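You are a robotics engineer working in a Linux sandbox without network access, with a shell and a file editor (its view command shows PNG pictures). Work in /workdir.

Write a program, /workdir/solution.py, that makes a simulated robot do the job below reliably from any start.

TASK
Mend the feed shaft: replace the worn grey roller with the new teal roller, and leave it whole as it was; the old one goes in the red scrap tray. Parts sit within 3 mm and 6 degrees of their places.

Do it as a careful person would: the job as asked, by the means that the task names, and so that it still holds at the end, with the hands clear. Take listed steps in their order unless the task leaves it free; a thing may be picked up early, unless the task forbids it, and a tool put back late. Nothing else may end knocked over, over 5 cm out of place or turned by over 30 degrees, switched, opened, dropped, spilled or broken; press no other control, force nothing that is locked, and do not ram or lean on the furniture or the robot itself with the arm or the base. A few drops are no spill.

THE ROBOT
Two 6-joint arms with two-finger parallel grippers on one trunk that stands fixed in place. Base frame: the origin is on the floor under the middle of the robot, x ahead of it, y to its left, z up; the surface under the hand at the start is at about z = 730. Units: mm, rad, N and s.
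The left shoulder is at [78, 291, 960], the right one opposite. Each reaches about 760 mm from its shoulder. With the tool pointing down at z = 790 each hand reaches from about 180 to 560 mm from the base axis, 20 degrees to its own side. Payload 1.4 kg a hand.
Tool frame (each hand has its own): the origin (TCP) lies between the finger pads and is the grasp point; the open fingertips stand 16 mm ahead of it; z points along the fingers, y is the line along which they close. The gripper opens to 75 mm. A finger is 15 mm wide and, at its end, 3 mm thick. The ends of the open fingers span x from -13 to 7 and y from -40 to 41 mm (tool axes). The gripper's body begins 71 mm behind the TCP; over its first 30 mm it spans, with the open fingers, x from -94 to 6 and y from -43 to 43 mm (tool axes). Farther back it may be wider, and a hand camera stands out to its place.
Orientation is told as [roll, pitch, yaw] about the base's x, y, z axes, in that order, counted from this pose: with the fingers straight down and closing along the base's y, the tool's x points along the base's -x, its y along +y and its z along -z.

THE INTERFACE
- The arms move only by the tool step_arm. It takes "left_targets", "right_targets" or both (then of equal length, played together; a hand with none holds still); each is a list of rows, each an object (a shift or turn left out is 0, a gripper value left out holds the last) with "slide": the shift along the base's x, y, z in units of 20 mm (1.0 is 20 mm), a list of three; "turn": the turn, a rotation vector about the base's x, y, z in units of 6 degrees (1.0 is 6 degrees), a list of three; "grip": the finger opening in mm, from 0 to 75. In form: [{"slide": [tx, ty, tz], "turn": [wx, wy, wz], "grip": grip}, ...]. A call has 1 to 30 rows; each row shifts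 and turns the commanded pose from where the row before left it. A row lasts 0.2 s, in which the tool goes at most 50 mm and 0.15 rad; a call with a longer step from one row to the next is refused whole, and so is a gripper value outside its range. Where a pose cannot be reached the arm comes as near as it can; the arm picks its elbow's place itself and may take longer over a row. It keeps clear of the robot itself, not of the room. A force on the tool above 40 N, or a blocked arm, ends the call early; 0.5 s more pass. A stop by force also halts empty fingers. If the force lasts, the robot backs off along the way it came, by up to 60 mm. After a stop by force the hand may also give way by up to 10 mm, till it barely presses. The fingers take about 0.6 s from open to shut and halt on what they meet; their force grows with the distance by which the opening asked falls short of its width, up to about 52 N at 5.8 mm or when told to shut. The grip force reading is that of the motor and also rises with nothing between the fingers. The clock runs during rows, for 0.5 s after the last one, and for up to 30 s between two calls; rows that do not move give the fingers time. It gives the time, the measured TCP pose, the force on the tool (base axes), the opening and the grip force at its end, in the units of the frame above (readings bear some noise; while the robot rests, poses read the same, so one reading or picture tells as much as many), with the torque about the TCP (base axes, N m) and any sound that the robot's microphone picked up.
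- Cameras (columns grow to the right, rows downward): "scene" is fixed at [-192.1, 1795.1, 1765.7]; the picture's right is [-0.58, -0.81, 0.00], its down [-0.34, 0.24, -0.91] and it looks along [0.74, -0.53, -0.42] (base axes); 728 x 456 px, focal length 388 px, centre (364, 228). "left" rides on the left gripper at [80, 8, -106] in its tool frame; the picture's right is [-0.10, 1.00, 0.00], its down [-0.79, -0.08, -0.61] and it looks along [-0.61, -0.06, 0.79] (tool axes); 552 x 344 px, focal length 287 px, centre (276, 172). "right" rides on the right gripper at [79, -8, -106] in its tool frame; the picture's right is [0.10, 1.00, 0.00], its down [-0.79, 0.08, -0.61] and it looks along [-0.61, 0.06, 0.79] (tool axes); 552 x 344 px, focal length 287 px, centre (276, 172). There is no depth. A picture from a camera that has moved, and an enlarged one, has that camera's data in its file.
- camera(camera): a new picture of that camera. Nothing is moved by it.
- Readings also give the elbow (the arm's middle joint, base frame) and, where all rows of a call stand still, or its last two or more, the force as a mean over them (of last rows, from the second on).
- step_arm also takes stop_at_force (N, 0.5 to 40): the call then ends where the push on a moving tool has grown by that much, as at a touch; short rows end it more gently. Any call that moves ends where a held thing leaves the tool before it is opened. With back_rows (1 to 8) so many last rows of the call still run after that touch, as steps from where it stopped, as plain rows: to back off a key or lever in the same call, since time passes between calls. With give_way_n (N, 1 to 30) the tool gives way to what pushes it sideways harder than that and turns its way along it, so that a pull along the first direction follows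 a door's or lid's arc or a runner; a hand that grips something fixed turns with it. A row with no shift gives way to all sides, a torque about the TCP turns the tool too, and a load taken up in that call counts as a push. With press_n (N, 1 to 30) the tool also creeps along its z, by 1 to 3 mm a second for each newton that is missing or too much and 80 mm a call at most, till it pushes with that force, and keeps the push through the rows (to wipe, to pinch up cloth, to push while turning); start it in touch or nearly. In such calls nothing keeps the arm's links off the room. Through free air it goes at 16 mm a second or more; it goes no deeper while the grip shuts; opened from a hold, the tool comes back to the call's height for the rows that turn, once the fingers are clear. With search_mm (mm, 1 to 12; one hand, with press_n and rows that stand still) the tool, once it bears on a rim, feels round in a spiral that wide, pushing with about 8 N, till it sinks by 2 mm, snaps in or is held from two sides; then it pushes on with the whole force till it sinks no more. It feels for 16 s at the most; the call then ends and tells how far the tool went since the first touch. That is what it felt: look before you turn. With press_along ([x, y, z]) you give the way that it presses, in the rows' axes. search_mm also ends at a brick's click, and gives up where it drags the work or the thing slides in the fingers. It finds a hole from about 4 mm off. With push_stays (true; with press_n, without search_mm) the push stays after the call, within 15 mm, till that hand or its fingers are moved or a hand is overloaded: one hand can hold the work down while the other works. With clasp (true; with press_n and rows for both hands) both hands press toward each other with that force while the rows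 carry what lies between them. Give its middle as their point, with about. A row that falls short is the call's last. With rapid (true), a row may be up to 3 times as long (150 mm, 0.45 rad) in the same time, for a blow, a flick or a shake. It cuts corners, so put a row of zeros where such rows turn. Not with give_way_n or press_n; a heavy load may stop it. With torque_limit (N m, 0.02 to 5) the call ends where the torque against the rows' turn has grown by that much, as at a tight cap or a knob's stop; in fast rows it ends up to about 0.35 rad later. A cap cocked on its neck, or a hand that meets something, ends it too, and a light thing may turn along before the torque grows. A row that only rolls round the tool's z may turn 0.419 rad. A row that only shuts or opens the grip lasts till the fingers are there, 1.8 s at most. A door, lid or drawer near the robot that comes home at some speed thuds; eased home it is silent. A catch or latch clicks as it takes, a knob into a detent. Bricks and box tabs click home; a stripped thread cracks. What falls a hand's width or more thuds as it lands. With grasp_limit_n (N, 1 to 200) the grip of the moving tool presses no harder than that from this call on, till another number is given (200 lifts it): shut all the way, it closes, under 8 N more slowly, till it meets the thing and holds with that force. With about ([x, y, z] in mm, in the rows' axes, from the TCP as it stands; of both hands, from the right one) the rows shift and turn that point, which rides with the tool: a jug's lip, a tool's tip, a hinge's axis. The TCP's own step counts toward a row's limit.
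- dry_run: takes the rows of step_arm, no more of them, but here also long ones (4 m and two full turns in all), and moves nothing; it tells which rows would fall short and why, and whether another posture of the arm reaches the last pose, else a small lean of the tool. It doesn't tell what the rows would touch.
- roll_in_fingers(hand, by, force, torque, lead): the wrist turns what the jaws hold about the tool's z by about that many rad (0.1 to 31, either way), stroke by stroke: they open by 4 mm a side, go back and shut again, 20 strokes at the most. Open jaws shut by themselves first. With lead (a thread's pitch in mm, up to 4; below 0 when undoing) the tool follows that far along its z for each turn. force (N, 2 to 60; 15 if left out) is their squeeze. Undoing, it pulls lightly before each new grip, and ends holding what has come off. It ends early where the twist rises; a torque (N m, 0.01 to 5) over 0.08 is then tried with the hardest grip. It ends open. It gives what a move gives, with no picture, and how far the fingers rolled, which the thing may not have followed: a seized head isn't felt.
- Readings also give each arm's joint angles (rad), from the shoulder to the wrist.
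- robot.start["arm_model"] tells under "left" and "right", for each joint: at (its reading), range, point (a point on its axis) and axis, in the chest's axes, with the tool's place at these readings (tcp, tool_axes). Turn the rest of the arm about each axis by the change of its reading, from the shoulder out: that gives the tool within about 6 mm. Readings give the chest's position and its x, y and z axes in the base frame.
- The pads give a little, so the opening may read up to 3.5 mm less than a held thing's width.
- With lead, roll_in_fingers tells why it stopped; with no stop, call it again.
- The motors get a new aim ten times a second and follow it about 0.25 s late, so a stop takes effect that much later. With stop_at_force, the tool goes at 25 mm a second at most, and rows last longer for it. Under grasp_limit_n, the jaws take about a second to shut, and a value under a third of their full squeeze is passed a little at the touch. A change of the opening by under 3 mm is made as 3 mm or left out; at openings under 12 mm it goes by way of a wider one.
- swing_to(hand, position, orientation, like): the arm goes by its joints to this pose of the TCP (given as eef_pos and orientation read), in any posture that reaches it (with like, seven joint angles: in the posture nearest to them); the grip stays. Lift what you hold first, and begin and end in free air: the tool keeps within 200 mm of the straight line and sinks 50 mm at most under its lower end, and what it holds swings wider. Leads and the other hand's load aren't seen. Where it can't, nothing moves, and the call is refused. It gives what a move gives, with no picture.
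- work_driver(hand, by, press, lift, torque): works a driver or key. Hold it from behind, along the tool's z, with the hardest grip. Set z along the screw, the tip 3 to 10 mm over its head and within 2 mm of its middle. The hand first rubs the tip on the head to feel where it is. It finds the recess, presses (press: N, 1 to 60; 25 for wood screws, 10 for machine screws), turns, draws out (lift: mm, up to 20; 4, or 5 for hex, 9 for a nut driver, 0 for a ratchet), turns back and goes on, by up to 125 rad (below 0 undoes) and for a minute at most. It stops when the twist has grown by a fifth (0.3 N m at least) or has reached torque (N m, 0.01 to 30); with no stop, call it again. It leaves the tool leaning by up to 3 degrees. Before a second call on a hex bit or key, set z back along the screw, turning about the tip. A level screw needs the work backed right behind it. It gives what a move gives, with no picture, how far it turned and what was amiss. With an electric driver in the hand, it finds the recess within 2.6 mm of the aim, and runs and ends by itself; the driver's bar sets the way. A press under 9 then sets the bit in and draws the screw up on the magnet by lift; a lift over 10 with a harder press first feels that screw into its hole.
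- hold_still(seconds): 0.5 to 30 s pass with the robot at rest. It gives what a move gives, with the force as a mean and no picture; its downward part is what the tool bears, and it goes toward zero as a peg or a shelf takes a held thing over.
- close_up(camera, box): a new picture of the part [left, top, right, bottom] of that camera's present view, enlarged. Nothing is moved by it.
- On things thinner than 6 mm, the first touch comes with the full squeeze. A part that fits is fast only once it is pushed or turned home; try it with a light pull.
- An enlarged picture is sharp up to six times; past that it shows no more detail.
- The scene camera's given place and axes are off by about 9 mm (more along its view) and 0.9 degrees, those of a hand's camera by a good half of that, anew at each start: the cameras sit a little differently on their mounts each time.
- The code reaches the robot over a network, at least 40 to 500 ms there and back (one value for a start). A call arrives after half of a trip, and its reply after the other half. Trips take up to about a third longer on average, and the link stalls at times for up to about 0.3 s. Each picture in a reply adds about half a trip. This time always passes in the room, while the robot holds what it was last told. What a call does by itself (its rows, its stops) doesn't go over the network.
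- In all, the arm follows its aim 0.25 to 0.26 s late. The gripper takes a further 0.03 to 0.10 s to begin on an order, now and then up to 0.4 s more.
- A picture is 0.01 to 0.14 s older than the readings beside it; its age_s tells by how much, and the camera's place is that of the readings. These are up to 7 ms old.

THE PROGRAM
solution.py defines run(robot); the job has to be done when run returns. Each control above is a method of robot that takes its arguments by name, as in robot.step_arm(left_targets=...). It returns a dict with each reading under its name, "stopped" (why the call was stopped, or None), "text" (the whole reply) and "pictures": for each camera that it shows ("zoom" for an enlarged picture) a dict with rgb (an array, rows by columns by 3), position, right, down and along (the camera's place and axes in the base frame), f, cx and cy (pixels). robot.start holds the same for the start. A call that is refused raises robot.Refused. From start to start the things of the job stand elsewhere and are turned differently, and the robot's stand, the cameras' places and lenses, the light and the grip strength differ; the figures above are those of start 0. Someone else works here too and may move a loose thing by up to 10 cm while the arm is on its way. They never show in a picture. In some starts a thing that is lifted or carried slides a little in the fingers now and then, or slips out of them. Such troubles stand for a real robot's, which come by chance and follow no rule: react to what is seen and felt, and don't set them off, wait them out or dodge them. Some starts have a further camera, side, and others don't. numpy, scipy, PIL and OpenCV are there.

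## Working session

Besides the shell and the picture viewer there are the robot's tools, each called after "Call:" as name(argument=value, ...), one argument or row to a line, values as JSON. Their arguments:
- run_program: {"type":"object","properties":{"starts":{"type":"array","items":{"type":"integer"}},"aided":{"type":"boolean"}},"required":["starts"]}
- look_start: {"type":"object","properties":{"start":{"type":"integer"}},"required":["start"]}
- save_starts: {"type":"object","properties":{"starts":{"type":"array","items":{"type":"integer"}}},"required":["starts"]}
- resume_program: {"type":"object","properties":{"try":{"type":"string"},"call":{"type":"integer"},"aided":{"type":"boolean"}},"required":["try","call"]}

Start 0 reads:
time_s: 0.0
left_eef_pos: [287.8, 169.7, 995.8]
left_orientation: [-0.004, -0.002, -0.005]
left_ft_force: [0.4, -1.2, -0.6]
left_wrist_torque: [0.0, -0.02, -0.01]
left_finger_gap: 75.0
left_finger_force: 0.0
left_joint angles: [0.447, 0.11, 0.0, 1.648, 1.382, 1.569, 0.442]
left_elbow: [103.9, 279.1, 1221.9]
right_eef_pos: [266.5, -59.7, 996.4]
right_orientation: [0.007, 0.0, 0.003]
right_ft_force: [0.0, 0.0, 0.2]
right_wrist_torque: [-0.01, 0.05, 0.01]
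right_finger_gap: 75.0
right_finger_force: 0.0
right_joint angles: [0.763, 0.288, 0.0, 1.431, 1.419, 1.566, 0.759]
right_elbow: [129.1, -233.9, 1212.9]
chest position: [-0.0, -0.1, 960.1]
chest axes: [[1.0, 0.0, 0.0], [0.0, 1.0, 0.0], [0.0, 0.0, 1.0]]
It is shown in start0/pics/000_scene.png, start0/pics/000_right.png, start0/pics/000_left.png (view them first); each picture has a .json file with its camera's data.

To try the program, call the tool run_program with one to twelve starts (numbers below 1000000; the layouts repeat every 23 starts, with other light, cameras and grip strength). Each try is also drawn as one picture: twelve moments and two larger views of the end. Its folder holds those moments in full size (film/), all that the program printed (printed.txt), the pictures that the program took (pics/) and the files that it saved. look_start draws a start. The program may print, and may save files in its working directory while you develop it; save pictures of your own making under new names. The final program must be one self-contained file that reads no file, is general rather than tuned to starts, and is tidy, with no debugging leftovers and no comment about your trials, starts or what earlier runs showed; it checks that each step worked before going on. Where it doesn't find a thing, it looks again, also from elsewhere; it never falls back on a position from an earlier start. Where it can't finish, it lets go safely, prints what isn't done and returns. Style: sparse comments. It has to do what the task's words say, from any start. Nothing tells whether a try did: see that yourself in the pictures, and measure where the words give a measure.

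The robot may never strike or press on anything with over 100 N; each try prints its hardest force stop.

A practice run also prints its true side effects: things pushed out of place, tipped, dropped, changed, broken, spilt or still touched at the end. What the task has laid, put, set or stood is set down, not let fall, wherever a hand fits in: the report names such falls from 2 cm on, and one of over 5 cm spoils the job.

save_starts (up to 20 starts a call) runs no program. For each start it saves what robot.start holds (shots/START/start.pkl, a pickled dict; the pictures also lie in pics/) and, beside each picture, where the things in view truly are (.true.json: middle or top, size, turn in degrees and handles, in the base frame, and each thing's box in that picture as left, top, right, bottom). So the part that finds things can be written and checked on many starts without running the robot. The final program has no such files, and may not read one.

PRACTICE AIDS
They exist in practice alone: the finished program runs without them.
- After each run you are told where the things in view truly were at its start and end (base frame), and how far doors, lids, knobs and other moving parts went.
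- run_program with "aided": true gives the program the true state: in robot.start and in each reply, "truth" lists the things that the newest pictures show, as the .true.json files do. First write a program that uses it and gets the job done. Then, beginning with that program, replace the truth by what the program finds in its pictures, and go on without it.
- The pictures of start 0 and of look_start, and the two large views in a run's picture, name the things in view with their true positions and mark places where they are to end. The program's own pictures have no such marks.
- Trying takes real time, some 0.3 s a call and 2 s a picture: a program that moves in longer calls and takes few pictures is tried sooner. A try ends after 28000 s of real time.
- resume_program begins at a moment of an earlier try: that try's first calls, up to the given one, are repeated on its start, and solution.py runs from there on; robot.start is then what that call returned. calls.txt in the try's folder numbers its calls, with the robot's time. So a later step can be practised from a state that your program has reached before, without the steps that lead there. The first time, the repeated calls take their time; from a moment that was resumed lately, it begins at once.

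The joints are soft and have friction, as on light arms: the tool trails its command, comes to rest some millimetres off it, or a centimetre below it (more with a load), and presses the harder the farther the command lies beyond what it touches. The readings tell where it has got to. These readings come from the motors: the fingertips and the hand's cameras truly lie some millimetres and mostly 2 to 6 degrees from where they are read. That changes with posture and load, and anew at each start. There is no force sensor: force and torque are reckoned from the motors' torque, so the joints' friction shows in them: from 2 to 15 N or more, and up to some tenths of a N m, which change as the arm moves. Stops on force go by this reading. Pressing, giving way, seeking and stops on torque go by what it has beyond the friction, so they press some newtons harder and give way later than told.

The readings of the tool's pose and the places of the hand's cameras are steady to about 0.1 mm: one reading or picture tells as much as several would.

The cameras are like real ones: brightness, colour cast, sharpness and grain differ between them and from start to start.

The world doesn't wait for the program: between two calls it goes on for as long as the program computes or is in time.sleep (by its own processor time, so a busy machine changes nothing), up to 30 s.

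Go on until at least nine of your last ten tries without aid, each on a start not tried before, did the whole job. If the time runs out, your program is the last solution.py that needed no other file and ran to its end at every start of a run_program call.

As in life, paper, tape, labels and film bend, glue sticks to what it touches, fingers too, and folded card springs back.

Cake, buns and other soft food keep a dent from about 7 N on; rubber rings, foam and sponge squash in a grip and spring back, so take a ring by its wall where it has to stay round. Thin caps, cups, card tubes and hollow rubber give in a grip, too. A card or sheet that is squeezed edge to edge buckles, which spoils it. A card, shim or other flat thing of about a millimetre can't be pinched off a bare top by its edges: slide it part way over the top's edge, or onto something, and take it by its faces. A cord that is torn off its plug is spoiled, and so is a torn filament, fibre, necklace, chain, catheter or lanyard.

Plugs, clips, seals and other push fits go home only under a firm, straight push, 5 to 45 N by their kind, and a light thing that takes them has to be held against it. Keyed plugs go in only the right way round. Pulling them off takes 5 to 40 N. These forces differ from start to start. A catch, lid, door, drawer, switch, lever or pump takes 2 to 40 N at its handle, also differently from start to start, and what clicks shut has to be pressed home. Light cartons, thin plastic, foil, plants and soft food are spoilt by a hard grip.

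```bash
cd /workdir; ls -laR . | head -50; cat start0/pics/*.json
```

```text
.:
total 16
drwxr-xr-x  4 agent agent 4096 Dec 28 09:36 .
drwxr-xr-x 22 root  root  4096 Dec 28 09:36 ..
drwxr-xr-x  2 agent agent 4096 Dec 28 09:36 pics
drwxr-xr-x  3 agent agent 4096 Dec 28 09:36 start0

./pics:
total 8
drwxr-xr-x 2 agent agent 4096 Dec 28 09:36 .
drwxr-xr-x 4 agent agent 4096 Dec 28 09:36 ..

./start0:
total 12
drwxr-xr-x 3 agent agent 4096 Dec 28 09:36 .
drwxr-xr-x 4 agent agent 4096 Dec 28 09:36 ..
drwxr-xr-x 2 agent agent 4096 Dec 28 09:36 pics

./start0/pics:
total 1104
drwxr-xr-x 2 agent agent   4096 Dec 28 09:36 .
drwxr-xr-x 3 agent agent   4096 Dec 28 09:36 ..
-rw-r--r-- 1 agent agent    198 Jan  1  1970 000_left.json
-rw-r--r-- 1 agent agent 268960 Jan  1  1970 000_left.png
-rw-r--r-- 1 agent agent    192 Jan  1  1970 000_right.json
-rw-r--r-- 1 agent agent 242704 Jan  1  1970 000_right.png
-rw-r--r-- 1 agent agent    199 Jan  1  1970 000_scene.json
-rw-r--r-- 1 agent agent 592761 Jan  1  1970 000_scene.png
{"position": [208.9, 177.7, 1101.9], "right": [0.1031, 0.9946, -0.0024], "down": [0.7846, -0.0799, 0.6148], "along": [0.6113, -0.0652, -0.7887], "f": 287.4, "cx": 276.0, "cy": 172.0, "age_s": 0.048}{"position": [187.2, -68.9, 1103.0], "right": [-0.1003, 0.995, 0.0073], "down": [0.7866, 0.0748, 0.613], "along": [0.6093, 0.0672, -0.79], "f": 287.4, "cx": 276.0, "cy": 172.0, "age_s": 0.042}{"position": [-192.1, 1795.1, 1765.7], "right": [-0.5815, -0.8136, 0.0], "down": [-0.3411, 0.2437, -0.9079], "along": [0.7386, -0.5279, -0.4192], "f": 387.6, "cx": 364.0, "cy": 228.0, "age_s": 0.109}
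```

View /workdir/start0/pics/000_scene.png

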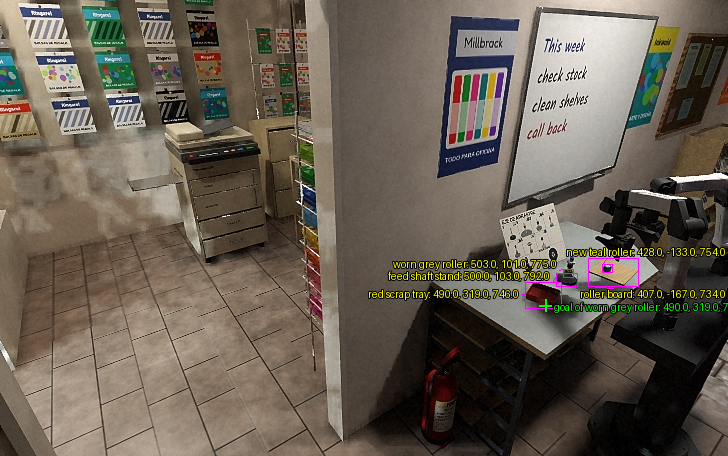

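View /workdir/start0/pics/000_right.png

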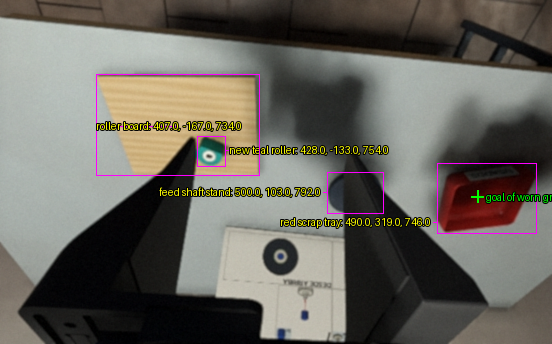

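View /workdir/start0/pics/000_left.png

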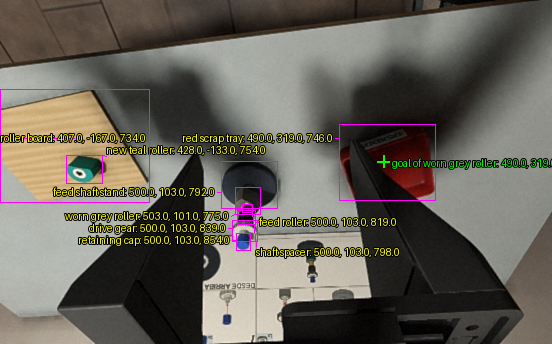

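Call:
save_starts(
  starts=[0,1,2,3,4,5,6,7,8,9,10,11,12,13,14,15,16,17,18,19],
)

```text
shots/0: start.pkl, pics/000_scene.true.json, pics/000_right.true.json, pics/000_left.true.json
shots/1: start.pkl, pics/000_scene.true.json, pics/000_right.true.json, pics/000_left.true.json, pics/000_side.true.json
shots/2: start.pkl, pics/000_scene.true.json, pics/000_right.true.json, pics/000_left.true.json, pics/000_side.true.json
shots/3: start.pkl, pics/000_scene.true.json, pics/000_right.true.json, pics/000_left.true.json, pics/000_side.true.json
shots/4: start.pkl, pics/000_scene.true.json, pics/000_right.true.json, pics/000_left.true.json, pics/000_side.true.json
shots/5: start.pkl, pics/000_scene.true.json, pics/000_right.true.json, pics/000_left.true.json
shots/6: start.pkl, pics/000_scene.true.json, pics/000_right.true.json, pics/000_left.true.json
shots/7: start.pkl, pics/000_scene.true.json, pics/000_right.true.json, pics/000_left.true.json, pics/000_side.true.json
shots/8: start.pkl, pics/000_scene.true.json, pics/000_right.true.json, pics/000_left.true.json, pics/000_side.true.json
shots/9: start.pkl, pics/000_scene.true.json, pics/000_right.true.json, pics/000_left.true.json, pics/000_side.true.json
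shots/10: start.pkl, pics/000_scene.true.json, pics/000_right.true.json, pics/000_left.true.json, pics/000_side.true.json
shots/11: start.pkl, pics/000_scene.true.json, pics/000_right.true.json, pics/000_left.true.json, pics/000_side.true.json
shots/12: start.pkl, pics/000_scene.true.json, pics/000_right.true.json, pics/000_left.true.json
shots/13: start.pkl, pics/000_scene.true.json, pics/000_right.true.json, pics/000_left.true.json
shots/14: start.pkl, pics/000_scene.true.json, pics/000_right.true.json, pics/000_left.true.json
shots/15: start.pkl, pics/000_scene.true.json, pics/000_right.true.json, pics/000_left.true.json, pics/000_side.true.json
shots/16: start.pkl, pics/000_scene.true.json, pics/000_right.true.json, pics/000_left.true.json, pics/000_side.true.json
shots/17: start.pkl, pics/000_scene.true.json, pics/000_right.true.json, pics/000_left.true.json
shots/18: start.pkl, pics/000_scene.true.json, pics/000_right.true.json, pics/000_left.true.json, pics/000_side.true.json
shots/19: start.pkl, pics/000_scene.true.json, pics/000_right.true.json, pics/000_left.true.json, pics/000_side.true.json
```

```bash
cd /workdir; ls -R shots | head -40; cat shots/0/pics/*left*.true.json; nproc; free -g; python3 -c "import cv2, scipy, numpy; print(cv2.__version__, scipy.__version__, numpy.__version__)"; python3 --version; pip list 2>/dev/null | head -50
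```

```text
shots:
0
1
10
11
12
13
14
15
16
17
18
19
2
3
4
5
6
7
8
9

shots/0:
pics
start.pkl

shots/0/pics:
000_left.json
000_left.png
000_left.true.json
000_right.json
000_right.png
000_right.true.json
000_scene.json
000_scene.png
000_scene.true.json

shots/1:
pics
start.pkl
{"time_s": 0.0, "things": [{"name": "feed shaft stand", "centre": [500.0, 103.0, 792.0], "size": [90.0, 90.0, 124.0], "yaw": -129.0, "tilt": 0, "foot_top_z": [730.0, 854.0], "box": [221, 161, 277, 208]}, {"name": "new teal roller", "centre": [428.0, -133.0, 754.0], "size": [36.0, 28.0, 30.0], "yaw": -110.0, "tilt": 0, "foot_top_z": [739.0, 769.0], "box": [66, 155, 102, 183]}, {"name": "shaft spacer", "centre": [500.0, 103.0, 798.0], "size": [15.0, 14.0, 16.0], "yaw": -129.0, "tilt": 0, "foot_top_z": [790.0, 806.0], "box": [242, 204, 252, 212]}, {"name": "feed roller", "centre": [500.0, 103.0, 819.0], "size": [24.0, 23.0, 26.0], "yaw": -129.0, "tilt": 0, "foot_top_z": [806.0, 832.0], "box": [237, 210, 255, 224]}, {"name": "drive gear", "centre": [500.0, 103.0, 839.0], "size": [34.0, 34.0, 14.0], "yaw": -129.0, "tilt": 0, "foot_top_z": [832.0, 846.0], "box": [232, 220, 257, 241]}, {"name": "retaining cap", "centre": [500.0, 103.0, 854.0], "size": [17.0, 17.0, 14.0], "yaw": -129.0, "tilt": 0, "foot_top_z": [847.0, 861.0], "box": [236, 233, 250, 250]}, {"name": "worn grey roller", "centre": [503.0, 101.0, 775.0], "size": [36.0, 28.0, 30.0], "yaw": -129.0, "tilt": 0, "foot_top_z": [760.0, 790.0], "box": [235, 187, 260, 214]}, {"name": "scrap", "top": [490.0, 319.0, 734.0], "size": [114.0, 114.0], "yaw": -73.0}, {"name": "roller board", "centre": [407.0, -167.0, 734.0], "size": [200.0, 160.0, 9.0], "yaw": -85.0, "tilt": 0, "foot_top_z": [730.0, 739.0], "box": [0, 89, 149, 202]}, {"name": "red scrap tray",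 "centre": [490.0, 319.0, 746.0], "size": [120.0, 120.0, 32.0], "yaw": -73.0, "tilt": 0, "foot_top_z": [730.0, 762.0], "box": [339, 124, 435, 200]}]}2
               total        used        free      shared  buff/cache   available
Mem:               3           0           3           0           0           3
Swap:              0           0           0
4.12.0 1.16.1 2.3.5
Python 3.13.15
```

```bash
cd /workdir; cat > /tmp/sum.py <<'E'
import json,glob,pickle
for s in range(20):
    th={}
    for f in sorted(glob.glob(f'shots/{s}/pics/*.true.json')):
        for t in json.load(open(f))['things']:
            th[t['name']]=t
    d=pickle.load(open(f'shots/{s}/start.pkl','rb'))
    print('==',s,d['left_eef_pos'],d['right_eef_pos'],d.get('chest position'), list(d['pictures']))
    for n,t in th.items():
        print('   ',n,t.get('centre',t.get('top')),t['size'],t['yaw'],t.get('foot_top_z'))
d=pickle.load(open(f'shots/0/start.pkl','rb'))
for k,v in d.items():
    if k!='pictures': print(k,v)
print(d['pictures']['left'].keys())
E
python3 /tmp/sum.py
```

```text
== 0 [287.8, 169.7, 995.8] [266.5, -59.7, 996.4] [-0.0, -0.1, 960.1] ['scene', 'right', 'left']
    feed shaft stand [500.0, 103.0, 792.0] [90.0, 90.0, 124.0] -129.0 [730.0, 854.0]
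    new teal roller [428.0, -133.0, 754.0] [36.0, 28.0, 30.0] -110.0 [739.0, 769.0]
    shaft spacer [500.0, 103.0, 798.0] [15.0, 14.0, 16.0] -129.0 [790.0, 806.0]
    feed roller [500.0, 103.0, 819.0] [24.0, 23.0, 26.0] -129.0 [806.0, 832.0]
    drive gear [500.0, 103.0, 839.0] [34.0, 34.0, 14.0] -129.0 [832.0, 846.0]
    retaining cap [500.0, 103.0, 854.0] [17.0, 17.0, 14.0] -129.0 [847.0, 861.0]
    worn grey roller [503.0, 101.0, 775.0] [36.0, 28.0, 30.0] -129.0 [760.0, 790.0]
    scrap [490.0, 319.0, 734.0] [114.0, 114.0] -73.0 None
    roller board [407.0, -167.0, 734.0] [200.0, 160.0, 9.0] -85.0 [730.0, 739.0]
    red scrap tray [490.0, 319.0, 746.0] [120.0, 120.0, 32.0] -73.0 [730.0, 762.0]
== 1 [299.0, 149.0, 995.9] [311.9, -118.6, 996.0] [0.1, 0.1, 959.9] ['scene', 'right', 'left', 'side']
    feed shaft stand [480.0, 20.0, 792.0] [90.0, 90.0, 124.0] -81.0 [730.0, 854.0]
    new teal roller [491.0, -262.0, 754.0] [36.0, 28.0, 30.0] -4.0 [739.0, 769.0]
    drive gear [480.0, 20.0, 839.0] [34.0, 34.0, 14.0] -81.0 [832.0, 846.0]
    retaining cap [480.0, 20.0, 854.0] [17.0, 17.0, 14.0] -81.0 [847.0, 861.0]
    worn grey roller [484.0, 20.0, 775.0] [36.0, 28.0, 30.0] -81.0 [760.0, 790.0]
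    scrap [521.0, 194.0, 734.0] [114.0, 114.0] -125.0 None
    red scrap tray [521.0, 194.0, 746.0] [120.0, 120.0, 32.0] -125.0 [730.0, 762.0]
    roller board [546.0, -271.0, 734.0] [200.0, 160.0, 9.0] -97.0 [730.0, 739.0]
== 2 [314.0, 116.6, 995.8] [331.6, -214.0, 996.2] [0.0, 0.0, 960.0] ['scene', 'right', 'left', 'side']
    feed shaft stand [419.0, -61.0, 792.0] [90.0, 90.0, 124.0] -51.0 [730.0, 854.0]
    new teal roller [602.0, -52.0, 754.0] [36.0, 28.0, 30.0] 120.0 [739.0, 769.0]
    shaft spacer [419.0, -61.0, 798.0] [15.0, 14.0, 16.0] -51.0 [790.0, 806.0]
    feed roller [419.0, -61.0, 819.0] [24.0, 23.0, 26.0] -51.0 [806.0, 832.0]
    drive gear [419.0, -61.0, 839.0] [34.0, 34.0, 14.0] -51.0 [832.0, 846.0]
    retaining cap [419.0, -61.0, 854.0] [17.0, 17.0, 14.0] -51.0 [847.0, 861.0]
    worn grey roller [422.0, -58.0, 775.0] [36.0, 28.0, 30.0] -51.0 [760.0, 790.0]
    scrap [302.0, 103.0, 734.0] [114.0, 114.0] -43.0 None
    red scrap tray [302.0, 103.0, 746.0] [120.0, 120.0, 32.0] -43.0 [730.0, 762.0]
    roller board [614.0, -139.0, 734.0] [200.0, 160.0, 9.0] -32.0 [730.0, 739.0]
    feed shaft leaflet [674.0, 176.0, 863.0] [420.0, 193.0, 265.0] -47.0 [730.0, 995.0]
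== 3 [267.4, 61.6, 995.9] [325.8, -223.4, 995.9] [-0.1, -0.0, 959.9] ['scene', 'right', 'left', 'side']
    feed shaft stand [466.0, -89.0, 792.0] [90.0, 90.0, 124.0] -143.0 [730.0, 854.0]
    new teal roller [435.0, -288.0, 754.0] [36.0, 28.0, 30.0] -26.0 [739.0, 769.0]
    shaft spacer [466.0, -89.0, 798.0] [15.0, 14.0, 16.0] -143.0 [790.0, 806.0]
    feed roller [466.0, -89.0, 819.0] [24.0, 23.0, 26.0] -143.0 [806.0, 832.0]
    drive gear [466.0, -89.0, 839.0] [34.0, 34.0, 14.0] -143.0 [832.0, 846.0]
    retaining cap [466.0, -89.0, 854.0] [17.0, 17.0, 14.0] -143.0 [847.0, 861.0]
    worn grey roller [468.0, -92.0, 775.0] [36.0, 28.0, 30.0] -143.0 [760.0, 790.0]
    scrap [541.0, 163.0, 734.0] [114.0, 114.0] -92.0 None
    roller board [465.0, -308.0, 734.0] [200.0, 160.0, 9.0] -84.0 [730.0, 739.0]
    red scrap tray [541.0, 163.0, 746.0] [120.0, 120.0, 32.0] -92.0 [730.0, 762.0]
== 4 [297.7, 258.6, 996.0] [273.9, 1.4, 996.4] [-0.1, -0.0, 960.1] ['scene', 'right', 'left', 'side']
    feed shaft stand [465.0, 207.0, 792.0] [90.0, 90.0, 124.0] -98.0 [730.0, 854.0]
    new teal roller [440.0, -126.0, 754.0] [36.0, 28.0, 30.0] -48.0 [739.0, 769.0]
    shaft spacer [465.0, 207.0, 798.0] [15.0, 14.0, 16.0] -98.0 [790.0, 806.0]
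    feed roller [465.0, 207.0, 819.0] [24.0, 23.0, 26.0] -98.0 [806.0, 832.0]
    drive gear [465.0, 207.0, 839.0] [34.0, 34.0, 14.0] -98.0 [832.0, 846.0]
    retaining cap [465.0, 207.0, 854.0] [17.0, 17.0, 14.0] -98.0 [847.0, 861.0]
    worn grey roller [468.0, 207.0, 775.0] [36.0, 28.0, 30.0] -98.0 [760.0, 790.0]
    scrap [491.0, 363.0, 734.0] [114.0, 114.0] -97.0 None
    roller board [459.0, -33.0, 734.0] [200.0, 160.0, 9.0] -91.0 [730.0, 739.0]
    red scrap tray [491.0, 363.0, 746.0] [120.0, 120.0, 32.0] -97.0 [730.0, 762.0]
== 5 [289.9, 165.2, 995.6] [268.9, -46.3, 996.1] [0.1, -0.0, 959.8] ['scene', 'right', 'left']
    feed shaft stand [464.0, 80.0, 792.0] [90.0, 90.0, 124.0] -99.0 [730.0, 854.0]
    new teal roller [591.0, -199.0, 752.0] [36.0, 28.0, 30.0] 153.0 [728.0, 776.0]
    shaft spacer [464.0, 80.0, 798.0] [15.0, 14.0, 16.0] -99.0 [790.0, 806.0]
    feed roller [464.0, 80.0, 819.0] [24.0, 23.0, 26.0] -99.0 [806.0, 832.0]
    drive gear [464.0, 80.0, 839.0] [34.0, 34.0, 14.0] -99.0 [832.0, 846.0]
    retaining cap [464.0, 80.0, 854.0] [17.0, 17.0, 14.0] -99.0 [847.0, 861.0]
    worn grey roller [467.0, 79.0, 775.0] [36.0, 28.0, 30.0] -99.0 [760.0, 790.0]
    scrap [513.0, 288.0, 734.0] [114.0, 114.0] -78.0 None
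    roller board [490.0, -129.0, 734.0] [200.0, 160.0, 9.0] -80.0 [730.0, 739.0]
    red scrap tray [513.0, 288.0, 746.0] [120.0, 120.0, 32.0] -78.0 [730.0, 762.0]
== 6 [290.8, 166.5, 1017.0] [264.0, -74.2, 995.9] [-0.1, -0.0, 960.0] ['scene', 'right', 'left']
    feed shaft stand [513.0, 86.0, 792.0] [90.0, 90.0, 124.0] -44.0 [730.0, 854.0]
    new teal roller [388.0, -211.0, 754.0] [36.0, 28.0, 30.0] -142.0 [739.0, 769.0]
    shaft spacer [513.0, 86.0, 798.0] [15.0, 14.0, 16.0] -44.0 [790.0, 806.0]
    feed roller [513.0, 86.0, 819.0] [24.0, 23.0, 26.0] -44.0 [806.0, 832.0]
    drive gear [513.0, 86.0, 839.0] [34.0, 34.0, 14.0] -44.0 [832.0, 846.0]
    retaining cap [513.0, 86.0, 854.0] [17.0, 17.0, 14.0] -44.0 [847.0, 861.0]
    worn grey roller [515.0, 89.0, 775.0] [36.0, 28.0, 30.0] -44.0 [760.0, 790.0]
    scrap [440.0, 284.0, 734.0] [114.0, 114.0] -126.0 None
    roller board [426.0, -188.0, 734.0] [200.0, 160.0, 9.0] -72.0 [730.0, 739.0]
    red scrap tray [440.0, 284.0, 746.0] [120.0, 120.0, 32.0] -126.0 [730.0, 762.0]
== 7 [332.8, 212.5, 995.8] [267.4, -52.6, 995.8] [0.0, -0.0, 959.9] ['scene', 'right', 'left', 'side']
    feed shaft stand [526.0, 65.0, 792.0] [90.0, 90.0, 124.0] -85.0 [730.0, 854.0]
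    new teal roller [446.0, -215.0, 754.0] [36.0, 28.0, 30.0] 74.0 [739.0, 769.0]
    shaft spacer [526.0, 65.0, 798.0] [15.0, 14.0, 16.0] -85.0 [790.0, 806.0]
    feed roller [526.0, 65.0, 819.0] [24.0, 23.0, 26.0] -85.0 [806.0, 832.0]
    drive gear [526.0, 65.0, 839.0] [34.0, 34.0, 14.0] -85.0 [832.0, 846.0]
    retaining cap [526.0, 65.0, 854.0] [17.0, 17.0, 14.0] -85.0 [847.0, 861.0]
    worn grey roller [530.0, 65.0, 775.0] [36.0, 28.0, 30.0] -85.0 [760.0, 790.0]
    scrap [453.0, 281.0, 734.0] [114.0, 114.0] -117.0 None
    red scrap tray [453.0, 281.0, 746.0] [120.0, 120.0, 32.0] -117.0 [730.0, 762.0]
    roller board [457.0, -127.0, 734.0] [200.0, 160.0, 9.0] -93.0 [730.0, 739.0]
== 8 [300.4, 145.3, 1026.1] [302.1, -144.1, 1028.2] [0.1, 0.0, 960.2] ['scene', 'right', 'left', 'side']
    feed shaft stand [479.0, 37.0, 792.0] [90.0, 90.0, 124.0] -136.0 [730.0, 854.0]
    new teal roller [434.0, -271.0, 754.0] [36.0, 28.0, 30.0] 71.0 [739.0, 769.0]
    shaft spacer [479.0, 37.0, 798.0] [15.0, 14.0, 16.0] -136.0 [790.0, 806.0]
    feed roller [479.0, 37.0, 819.0] [24.0, 23.0, 26.0] -136.0 [806.0, 832.0]
    drive gear [479.0, 37.0, 839.0] [34.0, 34.0, 14.0] -136.0 [832.0, 846.0]
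    retaining cap [479.0, 37.0, 854.0] [17.0, 17.0, 14.0] -136.0 [847.0, 861.0]
    worn grey roller [481.0, 34.0, 775.0] [36.0, 28.0, 30.0] -136.0 [760.0, 790.0]
    scrap [546.0, 205.0, 734.0] [114.0, 114.0] -114.0 None
    roller board [505.0, -227.0, 734.0] [200.0, 160.0, 9.0] -105.0 [730.0, 739.0]
    red scrap tray [546.0, 205.0, 746.0] [120.0, 120.0, 32.0] -114.0 [730.0, 762.0]
== 9 [293.1, 161.0, 995.9] [258.2, -89.6, 995.9] [0.1, -0.0, 960.1] ['scene', 'right', 'left', 'side']
    feed shaft stand [442.0, 64.0, 792.0] [90.0, 90.0, 124.0] -77.0 [730.0, 854.0]
    new teal roller [645.0, -122.0, 754.0] [36.0, 28.0, 30.0] 156.0 [739.0, 769.0]
    shaft spacer [442.0, 64.0, 798.0] [15.0, 14.0, 16.0] -77.0 [790.0, 806.0]
    feed roller [442.0, 64.0, 819.0] [24.0, 23.0, 26.0] -77.0 [806.0, 832.0]
    drive gear [442.0, 64.0, 839.0] [34.0, 34.0, 14.0] -77.0 [832.0, 846.0]
    retaining cap [442.0, 64.0, 854.0] [17.0, 17.0, 14.0] -77.0 [847.0, 861.0]
    worn grey roller [446.0, 65.0, 775.0] [36.0, 28.0, 30.0] -77.0 [760.0, 790.0]
    scrap [304.0, 193.0, 734.0] [114.0, 114.0] -33.0 None
    red scrap tray [304.0, 193.0, 746.0] [120.0, 120.0, 32.0] -33.0 [730.0, 762.0]
== 10 [296.2, 152.7, 996.2] [260.2, -83.0, 996.1] [0.0, 0.1, 960.0] ['scene', 'right', 'left', 'side']
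    feed shaft stand [547.0, 94.0, 792.0] [90.0, 90.0, 124.0] -133.0 [730.0, 854.0]
    new teal roller [529.0, -225.0, 754.0] [36.0, 28.0, 30.0] -28.0 [739.0, 769.0]
    shaft spacer [547.0, 94.0, 798.0] [15.0, 14.0, 16.0] -133.0 [790.0, 806.0]
    feed roller [547.0, 94.0, 819.0] [24.0, 23.0, 26.0] -133.0 [806.0, 832.0]
    drive gear [547.0, 94.0, 839.0] [34.0, 34.0, 14.0] -133.0 [832.0, 846.0]
    retaining cap [547.0, 94.0, 854.0] [17.0, 17.0, 14.0] -133.0 [847.0, 861.0]
    worn grey roller [549.0, 91.0, 775.0] [36.0, 28.0, 30.0] -133.0 [760.0, 790.0]
    scrap [498.0, 243.0, 734.0] [114.0, 114.0] -87.0 None
    red scrap tray [498.0, 243.0, 746.0] [120.0, 120.0, 32.0] -87.0 [730.0, 762.0]
    roller board [509.0, -136.0, 734.0] [200.0, 160.0, 9.0] -82.0 [730.0, 739.0]
== 11 [313.2, 114.5, 995.9] [293.4, -159.1, 996.2] [-0.0, -0.1, 960.0] ['scene', 'right', 'left', 'side']
    feed shaft stand [464.0, 1.0, 792.0] [90.0, 90.0, 124.0] -98.0 [730.0, 854.0]
    new teal roller [399.0, -255.0, 754.0] [36.0, 28.0, 30.0] -8.0 [739.0, 769.0]
    feed roller [464.0, 1.0, 819.0] [24.0, 23.0, 26.0] -98.0 [806.0, 832.0]
    drive gear [464.0, 1.0, 839.0] [34.0, 34.0, 14.0] -98.0 [832.0, 846.0]
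    retaining cap [464.0, 1.0, 854.0] [17.0, 17.0, 14.0] -98.0 [847.0, 861.0]
    worn grey roller [467.0, 0.0, 775.0] [36.0, 28.0, 30.0] -98.0 [760.0, 790.0]
    scrap [396.0, 152.0, 734.0] [114.0, 114.0] -112.0 None
    red scrap tray [396.0, 152.0, 746.0] [120.0, 120.0, 32.0] -112.0 [730.0, 762.0]
    roller board [383.0, -231.0, 734.0] [200.0, 160.0, 9.0] -76.0 [730.0, 739.0]
    feed shaft leaflet [670.0, -49.0, 863.0] [420.0, 193.0, 265.0] -83.0 [730.0, 995.0]
== 12 [261.4, 82.2, 1027.9] [282.6, -177.1, 1029.3] [0.0, -0.1, 960.2] ['scene', 'right', 'left']
    feed shaft stand [472.0, -76.0, 792.0] [90.0, 90.0, 124.0] -124.0 [730.0, 854.0]
    new teal roller [545.0, -277.0, 752.0] [36.0, 28.0, 30.0] -154.0 [727.0, 777.0]
    shaft spacer [472.0, -76.0, 798.0] [15.0, 14.0, 16.0] -124.0 [790.0, 806.0]
    feed roller [472.0, -76.0, 819.0] [24.0, 23.0, 26.0] -124.0 [806.0, 832.0]
    drive gear [472.0, -76.0, 839.0] [34.0, 34.0, 14.0] -124.0 [832.0, 846.0]
    retaining cap [472.0, -76.0, 854.0] [17.0, 17.0, 14.0] -124.0 [847.0, 861.0]
    worn grey roller [475.0, -78.0, 775.0] [36.0, 28.0, 30.0] -124.0 [760.0, 790.0]
    scrap [465.0, 127.0, 734.0] [114.0, 114.0] -94.0 None
    roller board [447.0, -287.0, 734.0] [200.0, 160.0, 9.0] -63.0 [730.0, 739.0]
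    red scrap tray [465.0, 127.0, 746.0] [120.0, 120.0, 32.0] -94.0 [730.0, 762.0]
== 13 [297.3, 154.1, 995.7] [265.2, -69.5, 995.9] [-0.2, 0.1, 960.1] ['scene', 'right', 'left']
    feed shaft stand [440.0, 51.0, 792.0] [90.0, 90.0, 124.0] -12.0 [730.0, 854.0]
    new teal roller [624.0, -154.0, 754.0] [36.0, 28.0, 30.0] -153.0 [739.0, 769.0]
    shaft spacer [440.0, 51.0, 798.0] [15.0, 14.0, 16.0] -12.0 [790.0, 806.0]
    feed roller [440.0, 51.0, 819.0] [24.0, 23.0, 26.0] -12.0 [806.0, 832.0]
    drive gear [440.0, 51.0, 839.0] [34.0, 34.0, 14.0] -12.0 [832.0, 846.0]
    retaining cap [440.0, 51.0, 854.0] [17.0, 17.0, 14.0] -12.0 [847.0, 861.0]
    worn grey roller [441.0, 55.0, 775.0] [36.0, 28.0, 30.0] -12.0 [760.0, 790.0]
    scrap [285.0, 161.0, 734.0] [114.0, 114.0] -50.0 None
    red scrap tray [285.0, 161.0, 746.0] [120.0, 120.0, 32.0] -50.0 [730.0, 762.0]
    feed shaft leaflet [702.0, 141.0, 863.0] [420.0, 193.0, 265.0] -46.0 [730.0, 995.0]
    roller board [601.0, -194.0, 734.0] [200.0, 160.0, 9.0] -48.0 [730.0, 739.0]
== 14 [300.5, 254.4, 996.1] [270.9, -37.0, 996.3] [0.1, 0.0, 960.0] ['scene', 'right', 'left']
    feed shaft stand [473.0, 148.0, 792.0] [90.0, 90.0, 124.0] -91.0 [730.0, 854.0]
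    new teal roller [398.0, -24.0, 754.0] [36.0, 28.0, 30.0] 161.0 [739.0, 769.0]
    shaft spacer [473.0, 148.0, 798.0] [15.0, 14.0, 16.0] -91.0 [790.0, 806.0]
    feed roller [473.0, 148.0, 819.0] [24.0, 23.0, 26.0] -91.0 [806.0, 832.0]
    drive gear [473.0, 148.0, 839.0] [34.0, 34.0, 14.0] -91.0 [832.0, 846.0]
    retaining cap [473.0, 148.0, 854.0] [17.0, 17.0, 14.0] -91.0 [847.0, 861.0]
    worn grey roller [476.0, 148.0, 775.0] [36.0, 28.0, 30.0] -91.0 [760.0, 790.0]
    scrap [422.0, 336.0, 734.0] [114.0, 114.0] -95.0 None
    roller board [380.0, -96.0, 734.0] [200.0, 160.0, 9.0] -73.0 [730.0, 739.0]
    red scrap tray [422.0, 336.0, 746.0] [120.0, 120.0, 32.0] -95.0 [730.0, 762.0]
    feed shaft leaflet [665.0, 167.0, 863.0] [420.0, 193.0, 265.0] -95.0 [730.0, 995.0]
== 15 [284.3, 275.5, 995.7] [272.5, -17.0, 996.5] [0.0, -0.1, 960.0] ['scene', 'right', 'left', 'side']
    feed shaft stand [470.0, 191.0, 792.0] [90.0, 90.0, 124.0] -55.0 [730.0, 854.0]
    new teal roller [450.0, -90.0, 754.0] [36.0, 28.0, 30.0] 39.0 [739.0, 769.0]
    shaft spacer [470.0, 191.0, 798.0] [15.0, 14.0, 16.0] -55.0 [790.0, 806.0]
    feed roller [470.0, 191.0, 819.0] [24.0, 23.0, 26.0] -55.0 [806.0, 832.0]
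    drive gear [470.0, 191.0, 839.0] [34.0, 34.0, 14.0] -55.0 [832.0, 846.0]
    retaining cap [470.0, 191.0, 854.0] [17.0, 17.0, 14.0] -55.0 [847.0, 861.0]
    worn grey roller [473.0, 193.0, 775.0] [36.0, 28.0, 30.0] -55.0 [760.0, 790.0]
    scrap [521.0, 351.0, 734.0] [114.0, 114.0] -72.0 None
    roller board [502.0, -15.0, 734.0] [200.0, 160.0, 9.0] -82.0 [730.0, 739.0]
    red scrap tray [521.0, 351.0, 746.0] [120.0, 120.0, 32.0] -72.0 [730.0, 762.0]
== 16 [303.6, 135.7, 996.1] [306.9, -134.1, 995.9] [0.1, 0.2, 960.1] ['scene', 'right', 'left', 'side']
    feed shaft stand [472.0, -8.0, 792.0] [90.0, 90.0, 124.0] -82.0 [730.0, 854.0]
    new teal roller [430.0, -259.0, 754.0] [36.0, 28.0, 30.0] 179.0 [739.0, 769.0]
    feed roller [472.0, -8.0, 819.0] [24.0, 23.0, 26.0] -82.0 [806.0, 832.0]
    drive gear [472.0, -8.0, 839.0] [34.0, 34.0, 14.0] -82.0 [832.0, 846.0]
    retaining cap [472.0, -8.0, 854.0] [17.0, 17.0, 14.0] -82.0 [847.0, 861.0]
    worn grey roller [476.0, -8.0, 775.0] [36.0, 28.0, 30.0] -82.0 [760.0, 790.0]
    scrap [457.0, 166.0, 734.0] [114.0, 114.0] -78.0 None
    red scrap tray [457.0, 166.0, 746.0] [120.0, 120.0, 32.0] -78.0 [730.0, 762.0]
    roller board [508.0, -277.0, 734.0] [200.0, 160.0, 9.0] -78.0 [730.0, 739.0]
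== 17 [326.7, 223.8, 995.7] [308.2, -128.4, 995.9] [-0.1, -0.0, 959.9] ['scene', 'right', 'left']
    feed shaft stand [478.0, 63.0, 792.0] [90.0, 90.0, 124.0] -108.0 [730.0, 854.0]
    new teal roller [393.0, -240.0, 754.0] [36.0, 28.0, 30.0] -47.0 [739.0, 769.0]
    shaft spacer [478.0, 63.0, 798.0] [15.0, 14.0, 16.0] -108.0 [790.0, 806.0]
    feed roller [478.0, 63.0, 819.0] [24.0, 23.0, 26.0] -108.0 [806.0, 832.0]
    drive gear [478.0, 63.0, 839.0] [34.0, 34.0, 14.0] -108.0 [832.0, 846.0]
    retaining cap [478.0, 63.0, 854.0] [17.0, 17.0, 14.0] -108.0 [847.0, 861.0]
    worn grey roller [481.0, 62.0, 775.0] [36.0, 28.0, 30.0] -108.0 [760.0, 790.0]
    scrap [479.0, 259.0, 734.0] [114.0, 114.0] -87.0 None
    roller board [408.0, -147.0, 734.0] [200.0, 160.0, 9.0] -96.0 [730.0, 739.0]
    red scrap tray [479.0, 259.0, 746.0] [120.0, 120.0, 32.0] -87.0 [730.0, 762.0]
    feed shaft leaflet [718.0, 89.0, 863.0] [420.0, 193.0, 265.0] -80.0 [730.0, 995.0]
== 18 [287.2, 171.7, 995.9] [265.1, -71.5, 996.1] [-0.1, 0.1, 960.1] ['scene', 'right', 'left', 'side']
    feed shaft stand [434.0, 35.0, 792.0] [90.0, 90.0, 124.0] -86.0 [730.0, 854.0]
    new teal roller [400.0, -174.0, 754.0] [36.0, 28.0, 30.0] -173.0 [739.0, 769.0]
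    drive gear [434.0, 35.0, 839.0] [34.0, 34.0, 14.0] -86.0 [832.0, 846.0]
    worn grey roller [438.0, 36.0, 775.0] [36.0, 28.0, 30.0] -86.0 [760.0, 790.0]
    scrap [613.0, 128.0, 734.0] [114.0, 114.0] -145.0 None
    roller board [336.0, -149.0, 734.0] [200.0, 160.0, 9.0] -148.0 [730.0, 739.0]
    red scrap tray [613.0, 128.0, 746.0] [120.0, 120.0, 32.0] -145.0 [730.0, 762.0]
    feed shaft leaflet [615.0, -269.0, 863.0] [420.0, 193.0, 265.0] -130.0 [730.0, 995.0]
== 19 [323.5, 225.7, 995.8] [270.0, -40.8, 996.1] [-0.1, -0.0, 960.1] ['scene', 'right', 'left', 'side']
    feed shaft stand [478.0, 106.0, 792.0] [90.0, 90.0, 124.0] -153.0 [730.0, 854.0]
    new teal roller [494.0, -103.0, 754.0] [36.0, 28.0, 30.0] -151.0 [739.0, 769.0]
    feed roller [478.0, 106.0, 819.0] [24.0, 23.0, 26.0] -153.0 [806.0, 832.0]
    drive gear [478.0, 106.0, 839.0] [34.0, 34.0, 14.0] -153.0 [832.0, 846.0]
    retaining cap [478.0, 106.0, 854.0] [17.0, 17.0, 14.0] -153.0 [847.0, 861.0]
    worn grey roller [480.0, 103.0, 775.0] [36.0, 28.0, 30.0] -153.0 [760.0, 790.0]
    scrap [579.0, 323.0, 734.0] [114.0, 114.0] -67.0 None
    red scrap tray [579.0, 323.0, 746.0] [120.0, 120.0, 32.0] -67.0 [730.0, 762.0]
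    roller board [533.0, -147.0, 734.0] [200.0, 160.0, 9.0] -102.0 [730.0, 739.0]
stopped None
text time_s: 0.0
left_eef_pos: [287.8, 169.7, 995.8]
left_orientation: [-0.004, -0.002, -0.005]
left_ft_force: [0.4, -1.2, -0.6]
left_wrist_torque: [0.0, -0.02, -0.01]
left_finger_gap: 75.0
left_finger_force: 0.0
left_joint angles: [0.447, 0.11, 0.0, 1.648, 1.382, 1.569, 0.442]
left_elbow: [103.9, 279.1, 1221.9]
right_eef_pos: [266.5, -59.7, 996.4]
right_orientation: [0.007, 0.0, 0.003]
right_ft_force: [0.0, 0.0, 0.2]
right_wrist_torque: [-0.01, 0.05, 0.01]
right_finger_gap: 75.0
right_finger_force: 0.0
right_joint angles: [0.763, 0.288, 0.0, 1.431, 1.419, 1.566, 0.759]
right_elbow: [129.1, -233.9, 1212.9]
chest position: [-0.0, -0.1, 960.1]
chest axes: [[1.0, 0.0, 0.0], [0.0, 1.0, 0.0], [0.0, 0.0, 1.0]]
time_s 0.0
left_eef_pos [287.8, 169.7, 995.8]
left_orientation [-0.004, -0.002, -0.005]
left_ft_force [0.4, -1.2, -0.6]
left_wrist_torque [0.0, -0.02, -0.01]
left_finger_gap 75.0
left_finger_force 0.0
left_joint angles [0.447, 0.11, 0.0, 1.648, 1.382, 1.569, 0.442]
left_elbow [103.9, 279.1, 1221.9]
right_eef_pos [266.5, -59.7, 996.4]
right_orientation [0.007, 0.0, 0.003]
right_ft_force [0.0, 0.0, 0.2]
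right_wrist_torque [-0.01, 0.05, 0.01]
right_finger_gap 75.0
right_finger_force 0.0
right_joint angles [0.763, 0.288, 0.0, 1.431, 1.419, 1.566, 0.759]
right_elbow [129.1, -233.9, 1212.9]
chest position [-0.0, -0.1, 960.1]
chest axes [[1.0, 0.0, 0.0], [0.0, 1.0, 0.0], [0.0, 0.0, 1.0]]
arm_model {'left': {'at': [0.44715, 0.10926, 0.0, 1.64707, 1.38195, 1.5694, 0.44227], 'range': [[-2.58309, 3.01942], [-1.53589, 2.05949], [0.0, 0.0], [0.03491, 3.05433], [-1.53589, 1.53589], [0.03491, 3.10669], [-2.05949, 2.05949]], 'point': [[60.0, 300.0, -40.9], [78.0, 291.3, 0.0], [78.0, 291.3, 0.0], [104.0, 278.9, 262.4], [331.1, 170.0, 276.2], [366.9, 152.8, 202.3], [331.4, 169.8, 166.9]], 'axis': [[0.0, 0.0, -1.0], [0.4324, 0.9017, 0.0], [0.0, 0.0, 0.0], [0.4324, 0.9017, 0.0], [0.4324, 0.9017, 0.0], [0.9017, -0.4324, 0.0034], [-0.0025, 0.0026, 1.0]], 'slides': [False, False, False, False, False, False, False], 'tcp': [287.7, 169.7, 35.8], 'tool_axes': [[-1.0, 0.0049, -0.0025], [0.0049, 1.0, -0.0026], [0.0025, -0.0026, -1.0]]}, 'right': {'at': [0.76236, 0.28728, 0.0, 1.43117, 1.41825, 1.56539, 0.75904], 'range': [[-2.58309, 3.01942], [-1.53589, 2.05949], [0.0, 0.0], [0.03491, 3.05433], [-1.53589, 1.53589], [0.03491, 3.10669], [-2.05949, 2.05949]], 'point': [[60.0, -300.0, -40.9], [74.4, -286.2, 0.0], [74.4, -286.2, 0.0], [128.5, -234.5, 253.2], [310.2, -61.0, 276.5], [339.0, -33.5, 202.7], [310.4, -60.5, 167.2]], 'axis': [[0.0, 0.0, 1.0], [-0.6907, 0.7232, 0.0], [0.0, 0.0, 0.0], [-0.6907, 0.7232, 0.0], [-0.6907, 0.7232, 0.0], [-0.7231, -0.6907, -0.0049], [-0.0002, 0.0073, -1.0]], 'slides': [False, False, False, False, False, False, False], 'tcp': [266.4, -59.7, 36.2], 'tool_axes': [[-1.0, -0.0034, 0.0002], [-0.0034, 1.0, 0.0073], [-0.0002, 0.0073, -1.0]]}}
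dict_keys(['position', 'right', 'down', 'along', 'f', 'cx', 'cy', 'age_s', 'rgb'])
```

```bash
cd /workdir; cat > /tmp/mont.py <<'E'
import sys,cv2,numpy as np
def mont(files,out,cols=3,scale=1.0):
    ims=[cv2.imread(f) for f in files]
    ims=[cv2.resize(i,None,fx=scale,fy=scale,interpolation=cv2.INTER_AREA if scale<1 else cv2.INTER_CUBIC) for i in ims]
    h=max(i.shape[0] for i in ims); w=max(i.shape[1] for i in ims)
    rows=(len(ims)+cols-1)//cols
    M=np.zeros((rows*h,cols*w,3),np.uint8)
    for k,i in enumerate(ims):
        r,c=divmod(k,cols); M[r*h:r*h+i.shape[0],c*w:c*w+i.shape[1]]=i
        cv2.putText(M,files[k][-28:],(c*w+4,r*h+14),0,0.45,(0,255,255),1)
    cv2.imwrite(out,M)
if __name__=='__main__':
    mont(sys.argv[4:],sys.argv[1],int(sys.argv[2]),float(sys.argv[3]))
E
cp /tmp/mont.py mont.py; mkdir -p v; python3 mont.py v/a.png 3 1 shots/{1,2,3,5,12,13}/pics/000_{left,right}.png
```

```text
(no output)
```

View /workdir/v/a.png

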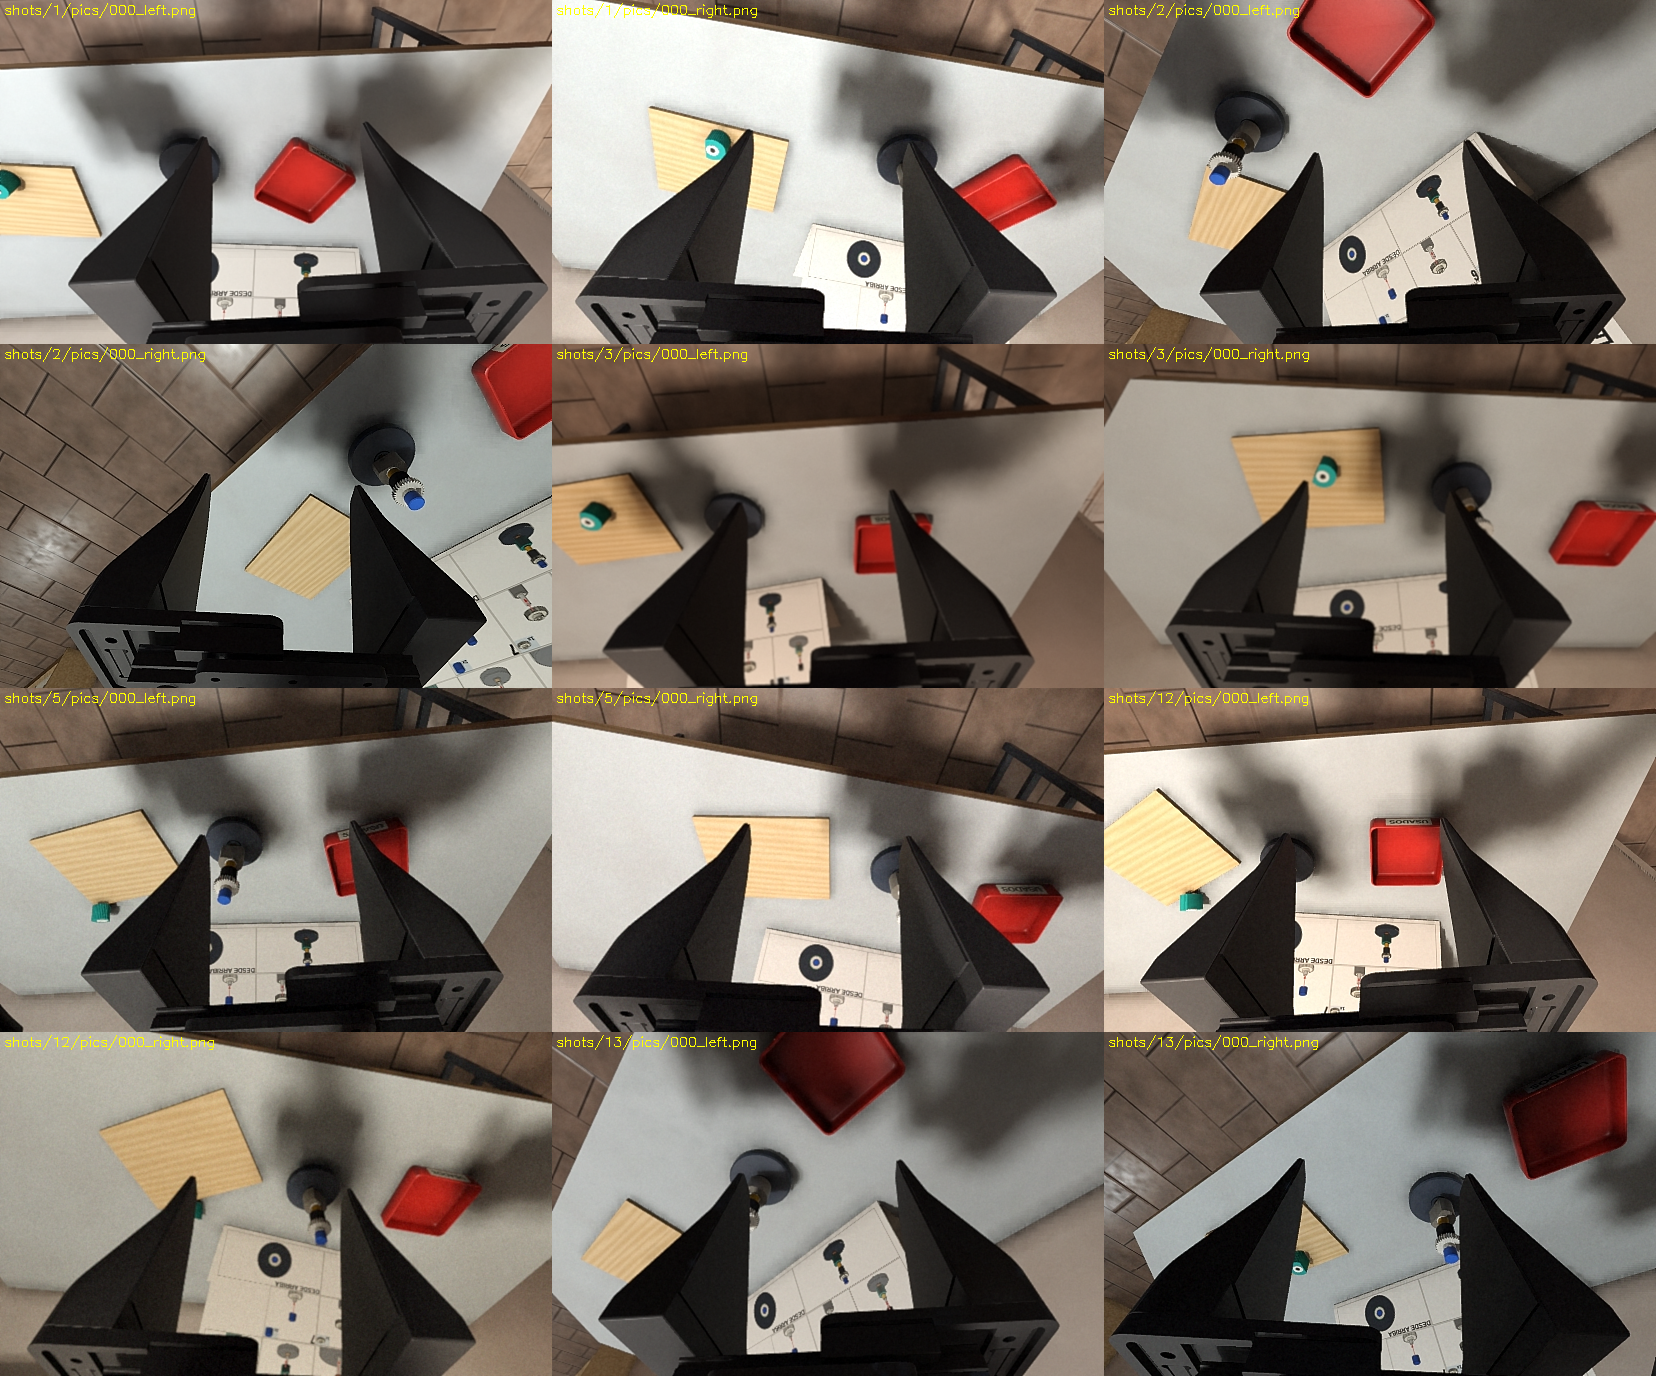

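```bash
cd /workdir; cat > solution.py <<'E'
import numpy as np, cv2, pickle
from scipy.spatial.transform import Rotation as Ro
R0=np.diag([-1.,1,-1])
def rot(o): return Ro.from_euler('xyz',o).as_matrix()@R0
def run(robot):
    s=robot.start
    T={t['name']:t for t in s['truth']}
    print(T.keys())
    st=np.array(T['feed shaft stand']['centre'])
    last=[s]
    def move(h,p,o,grip=None):
        r=last[0]
        p0=np.array(r[h+'_eef_pos']); Ra=rot(r[h+'_orientation']); Rb=rot(o)
        w=Ro.from_matrix(Rb@Ra.T).as_rotvec(); d=np.array(p)-p0
        n=int(max(np.linalg.norm(d)/30,np.linalg.norm(w)/0.1))+1
        row={'slide':list(d/n/20),'turn':list(w/n/np.radians(6))}
        if grip is not None: row['grip']=grip
        r=robot.step_arm(**{h+'_targets':[row]*n})
        last[0]=r
        print(h,p,o,'->',r[h+'_eef_pos'],r[h+'_orientation'],r['stopped'],list(r['pictures']),r['time_s'])
        return r
    r=move('left',[st[0]-120,st[1],960],[0,-0.7,0])
    print(r['text'])
    r=robot.close_up(camera='left',box=[138,0,414,172]); print(r['text'],{k:v for k,v in r['pictures']['zoom'].items() if k!='rgb'},r['pictures']['zoom']['rgb'].shape)
    r=move('left',[st[0]-120,st[1],960],[0,-1.0,0])
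    robot.close_up(camera='left',box=[138,0,414,172])
    robot.close_up(camera='left',box=[138,100,414,272])
    r=move('left',[st[0]-100,st[1],850],[0,-0.6,0])
    robot.close_up(camera='left',box=[138,100,414,272])
    r=move('left',[st[0]-80,st[1],820],[0,-0.6,0])
    robot.close_up(camera='left',box=[138,100,414,272])
    r=move('left',[st[0]-80,st[1],900],[0,0,0])
    r=move('left',[st[0],st[1],900],[0,0,0])
    robot.close_up(camera='left',box=[138,50,414,222])
    tl=T['new teal roller']['centre']
    r=move('right',[tl[0]-20,tl[1],820],[0,0,0])
    robot.close_up(camera='right',box=[184,70,368,185])
    r=robot.close_up(camera='scene',box=[490,195,611,271])
E
```

```text
(no output)
```

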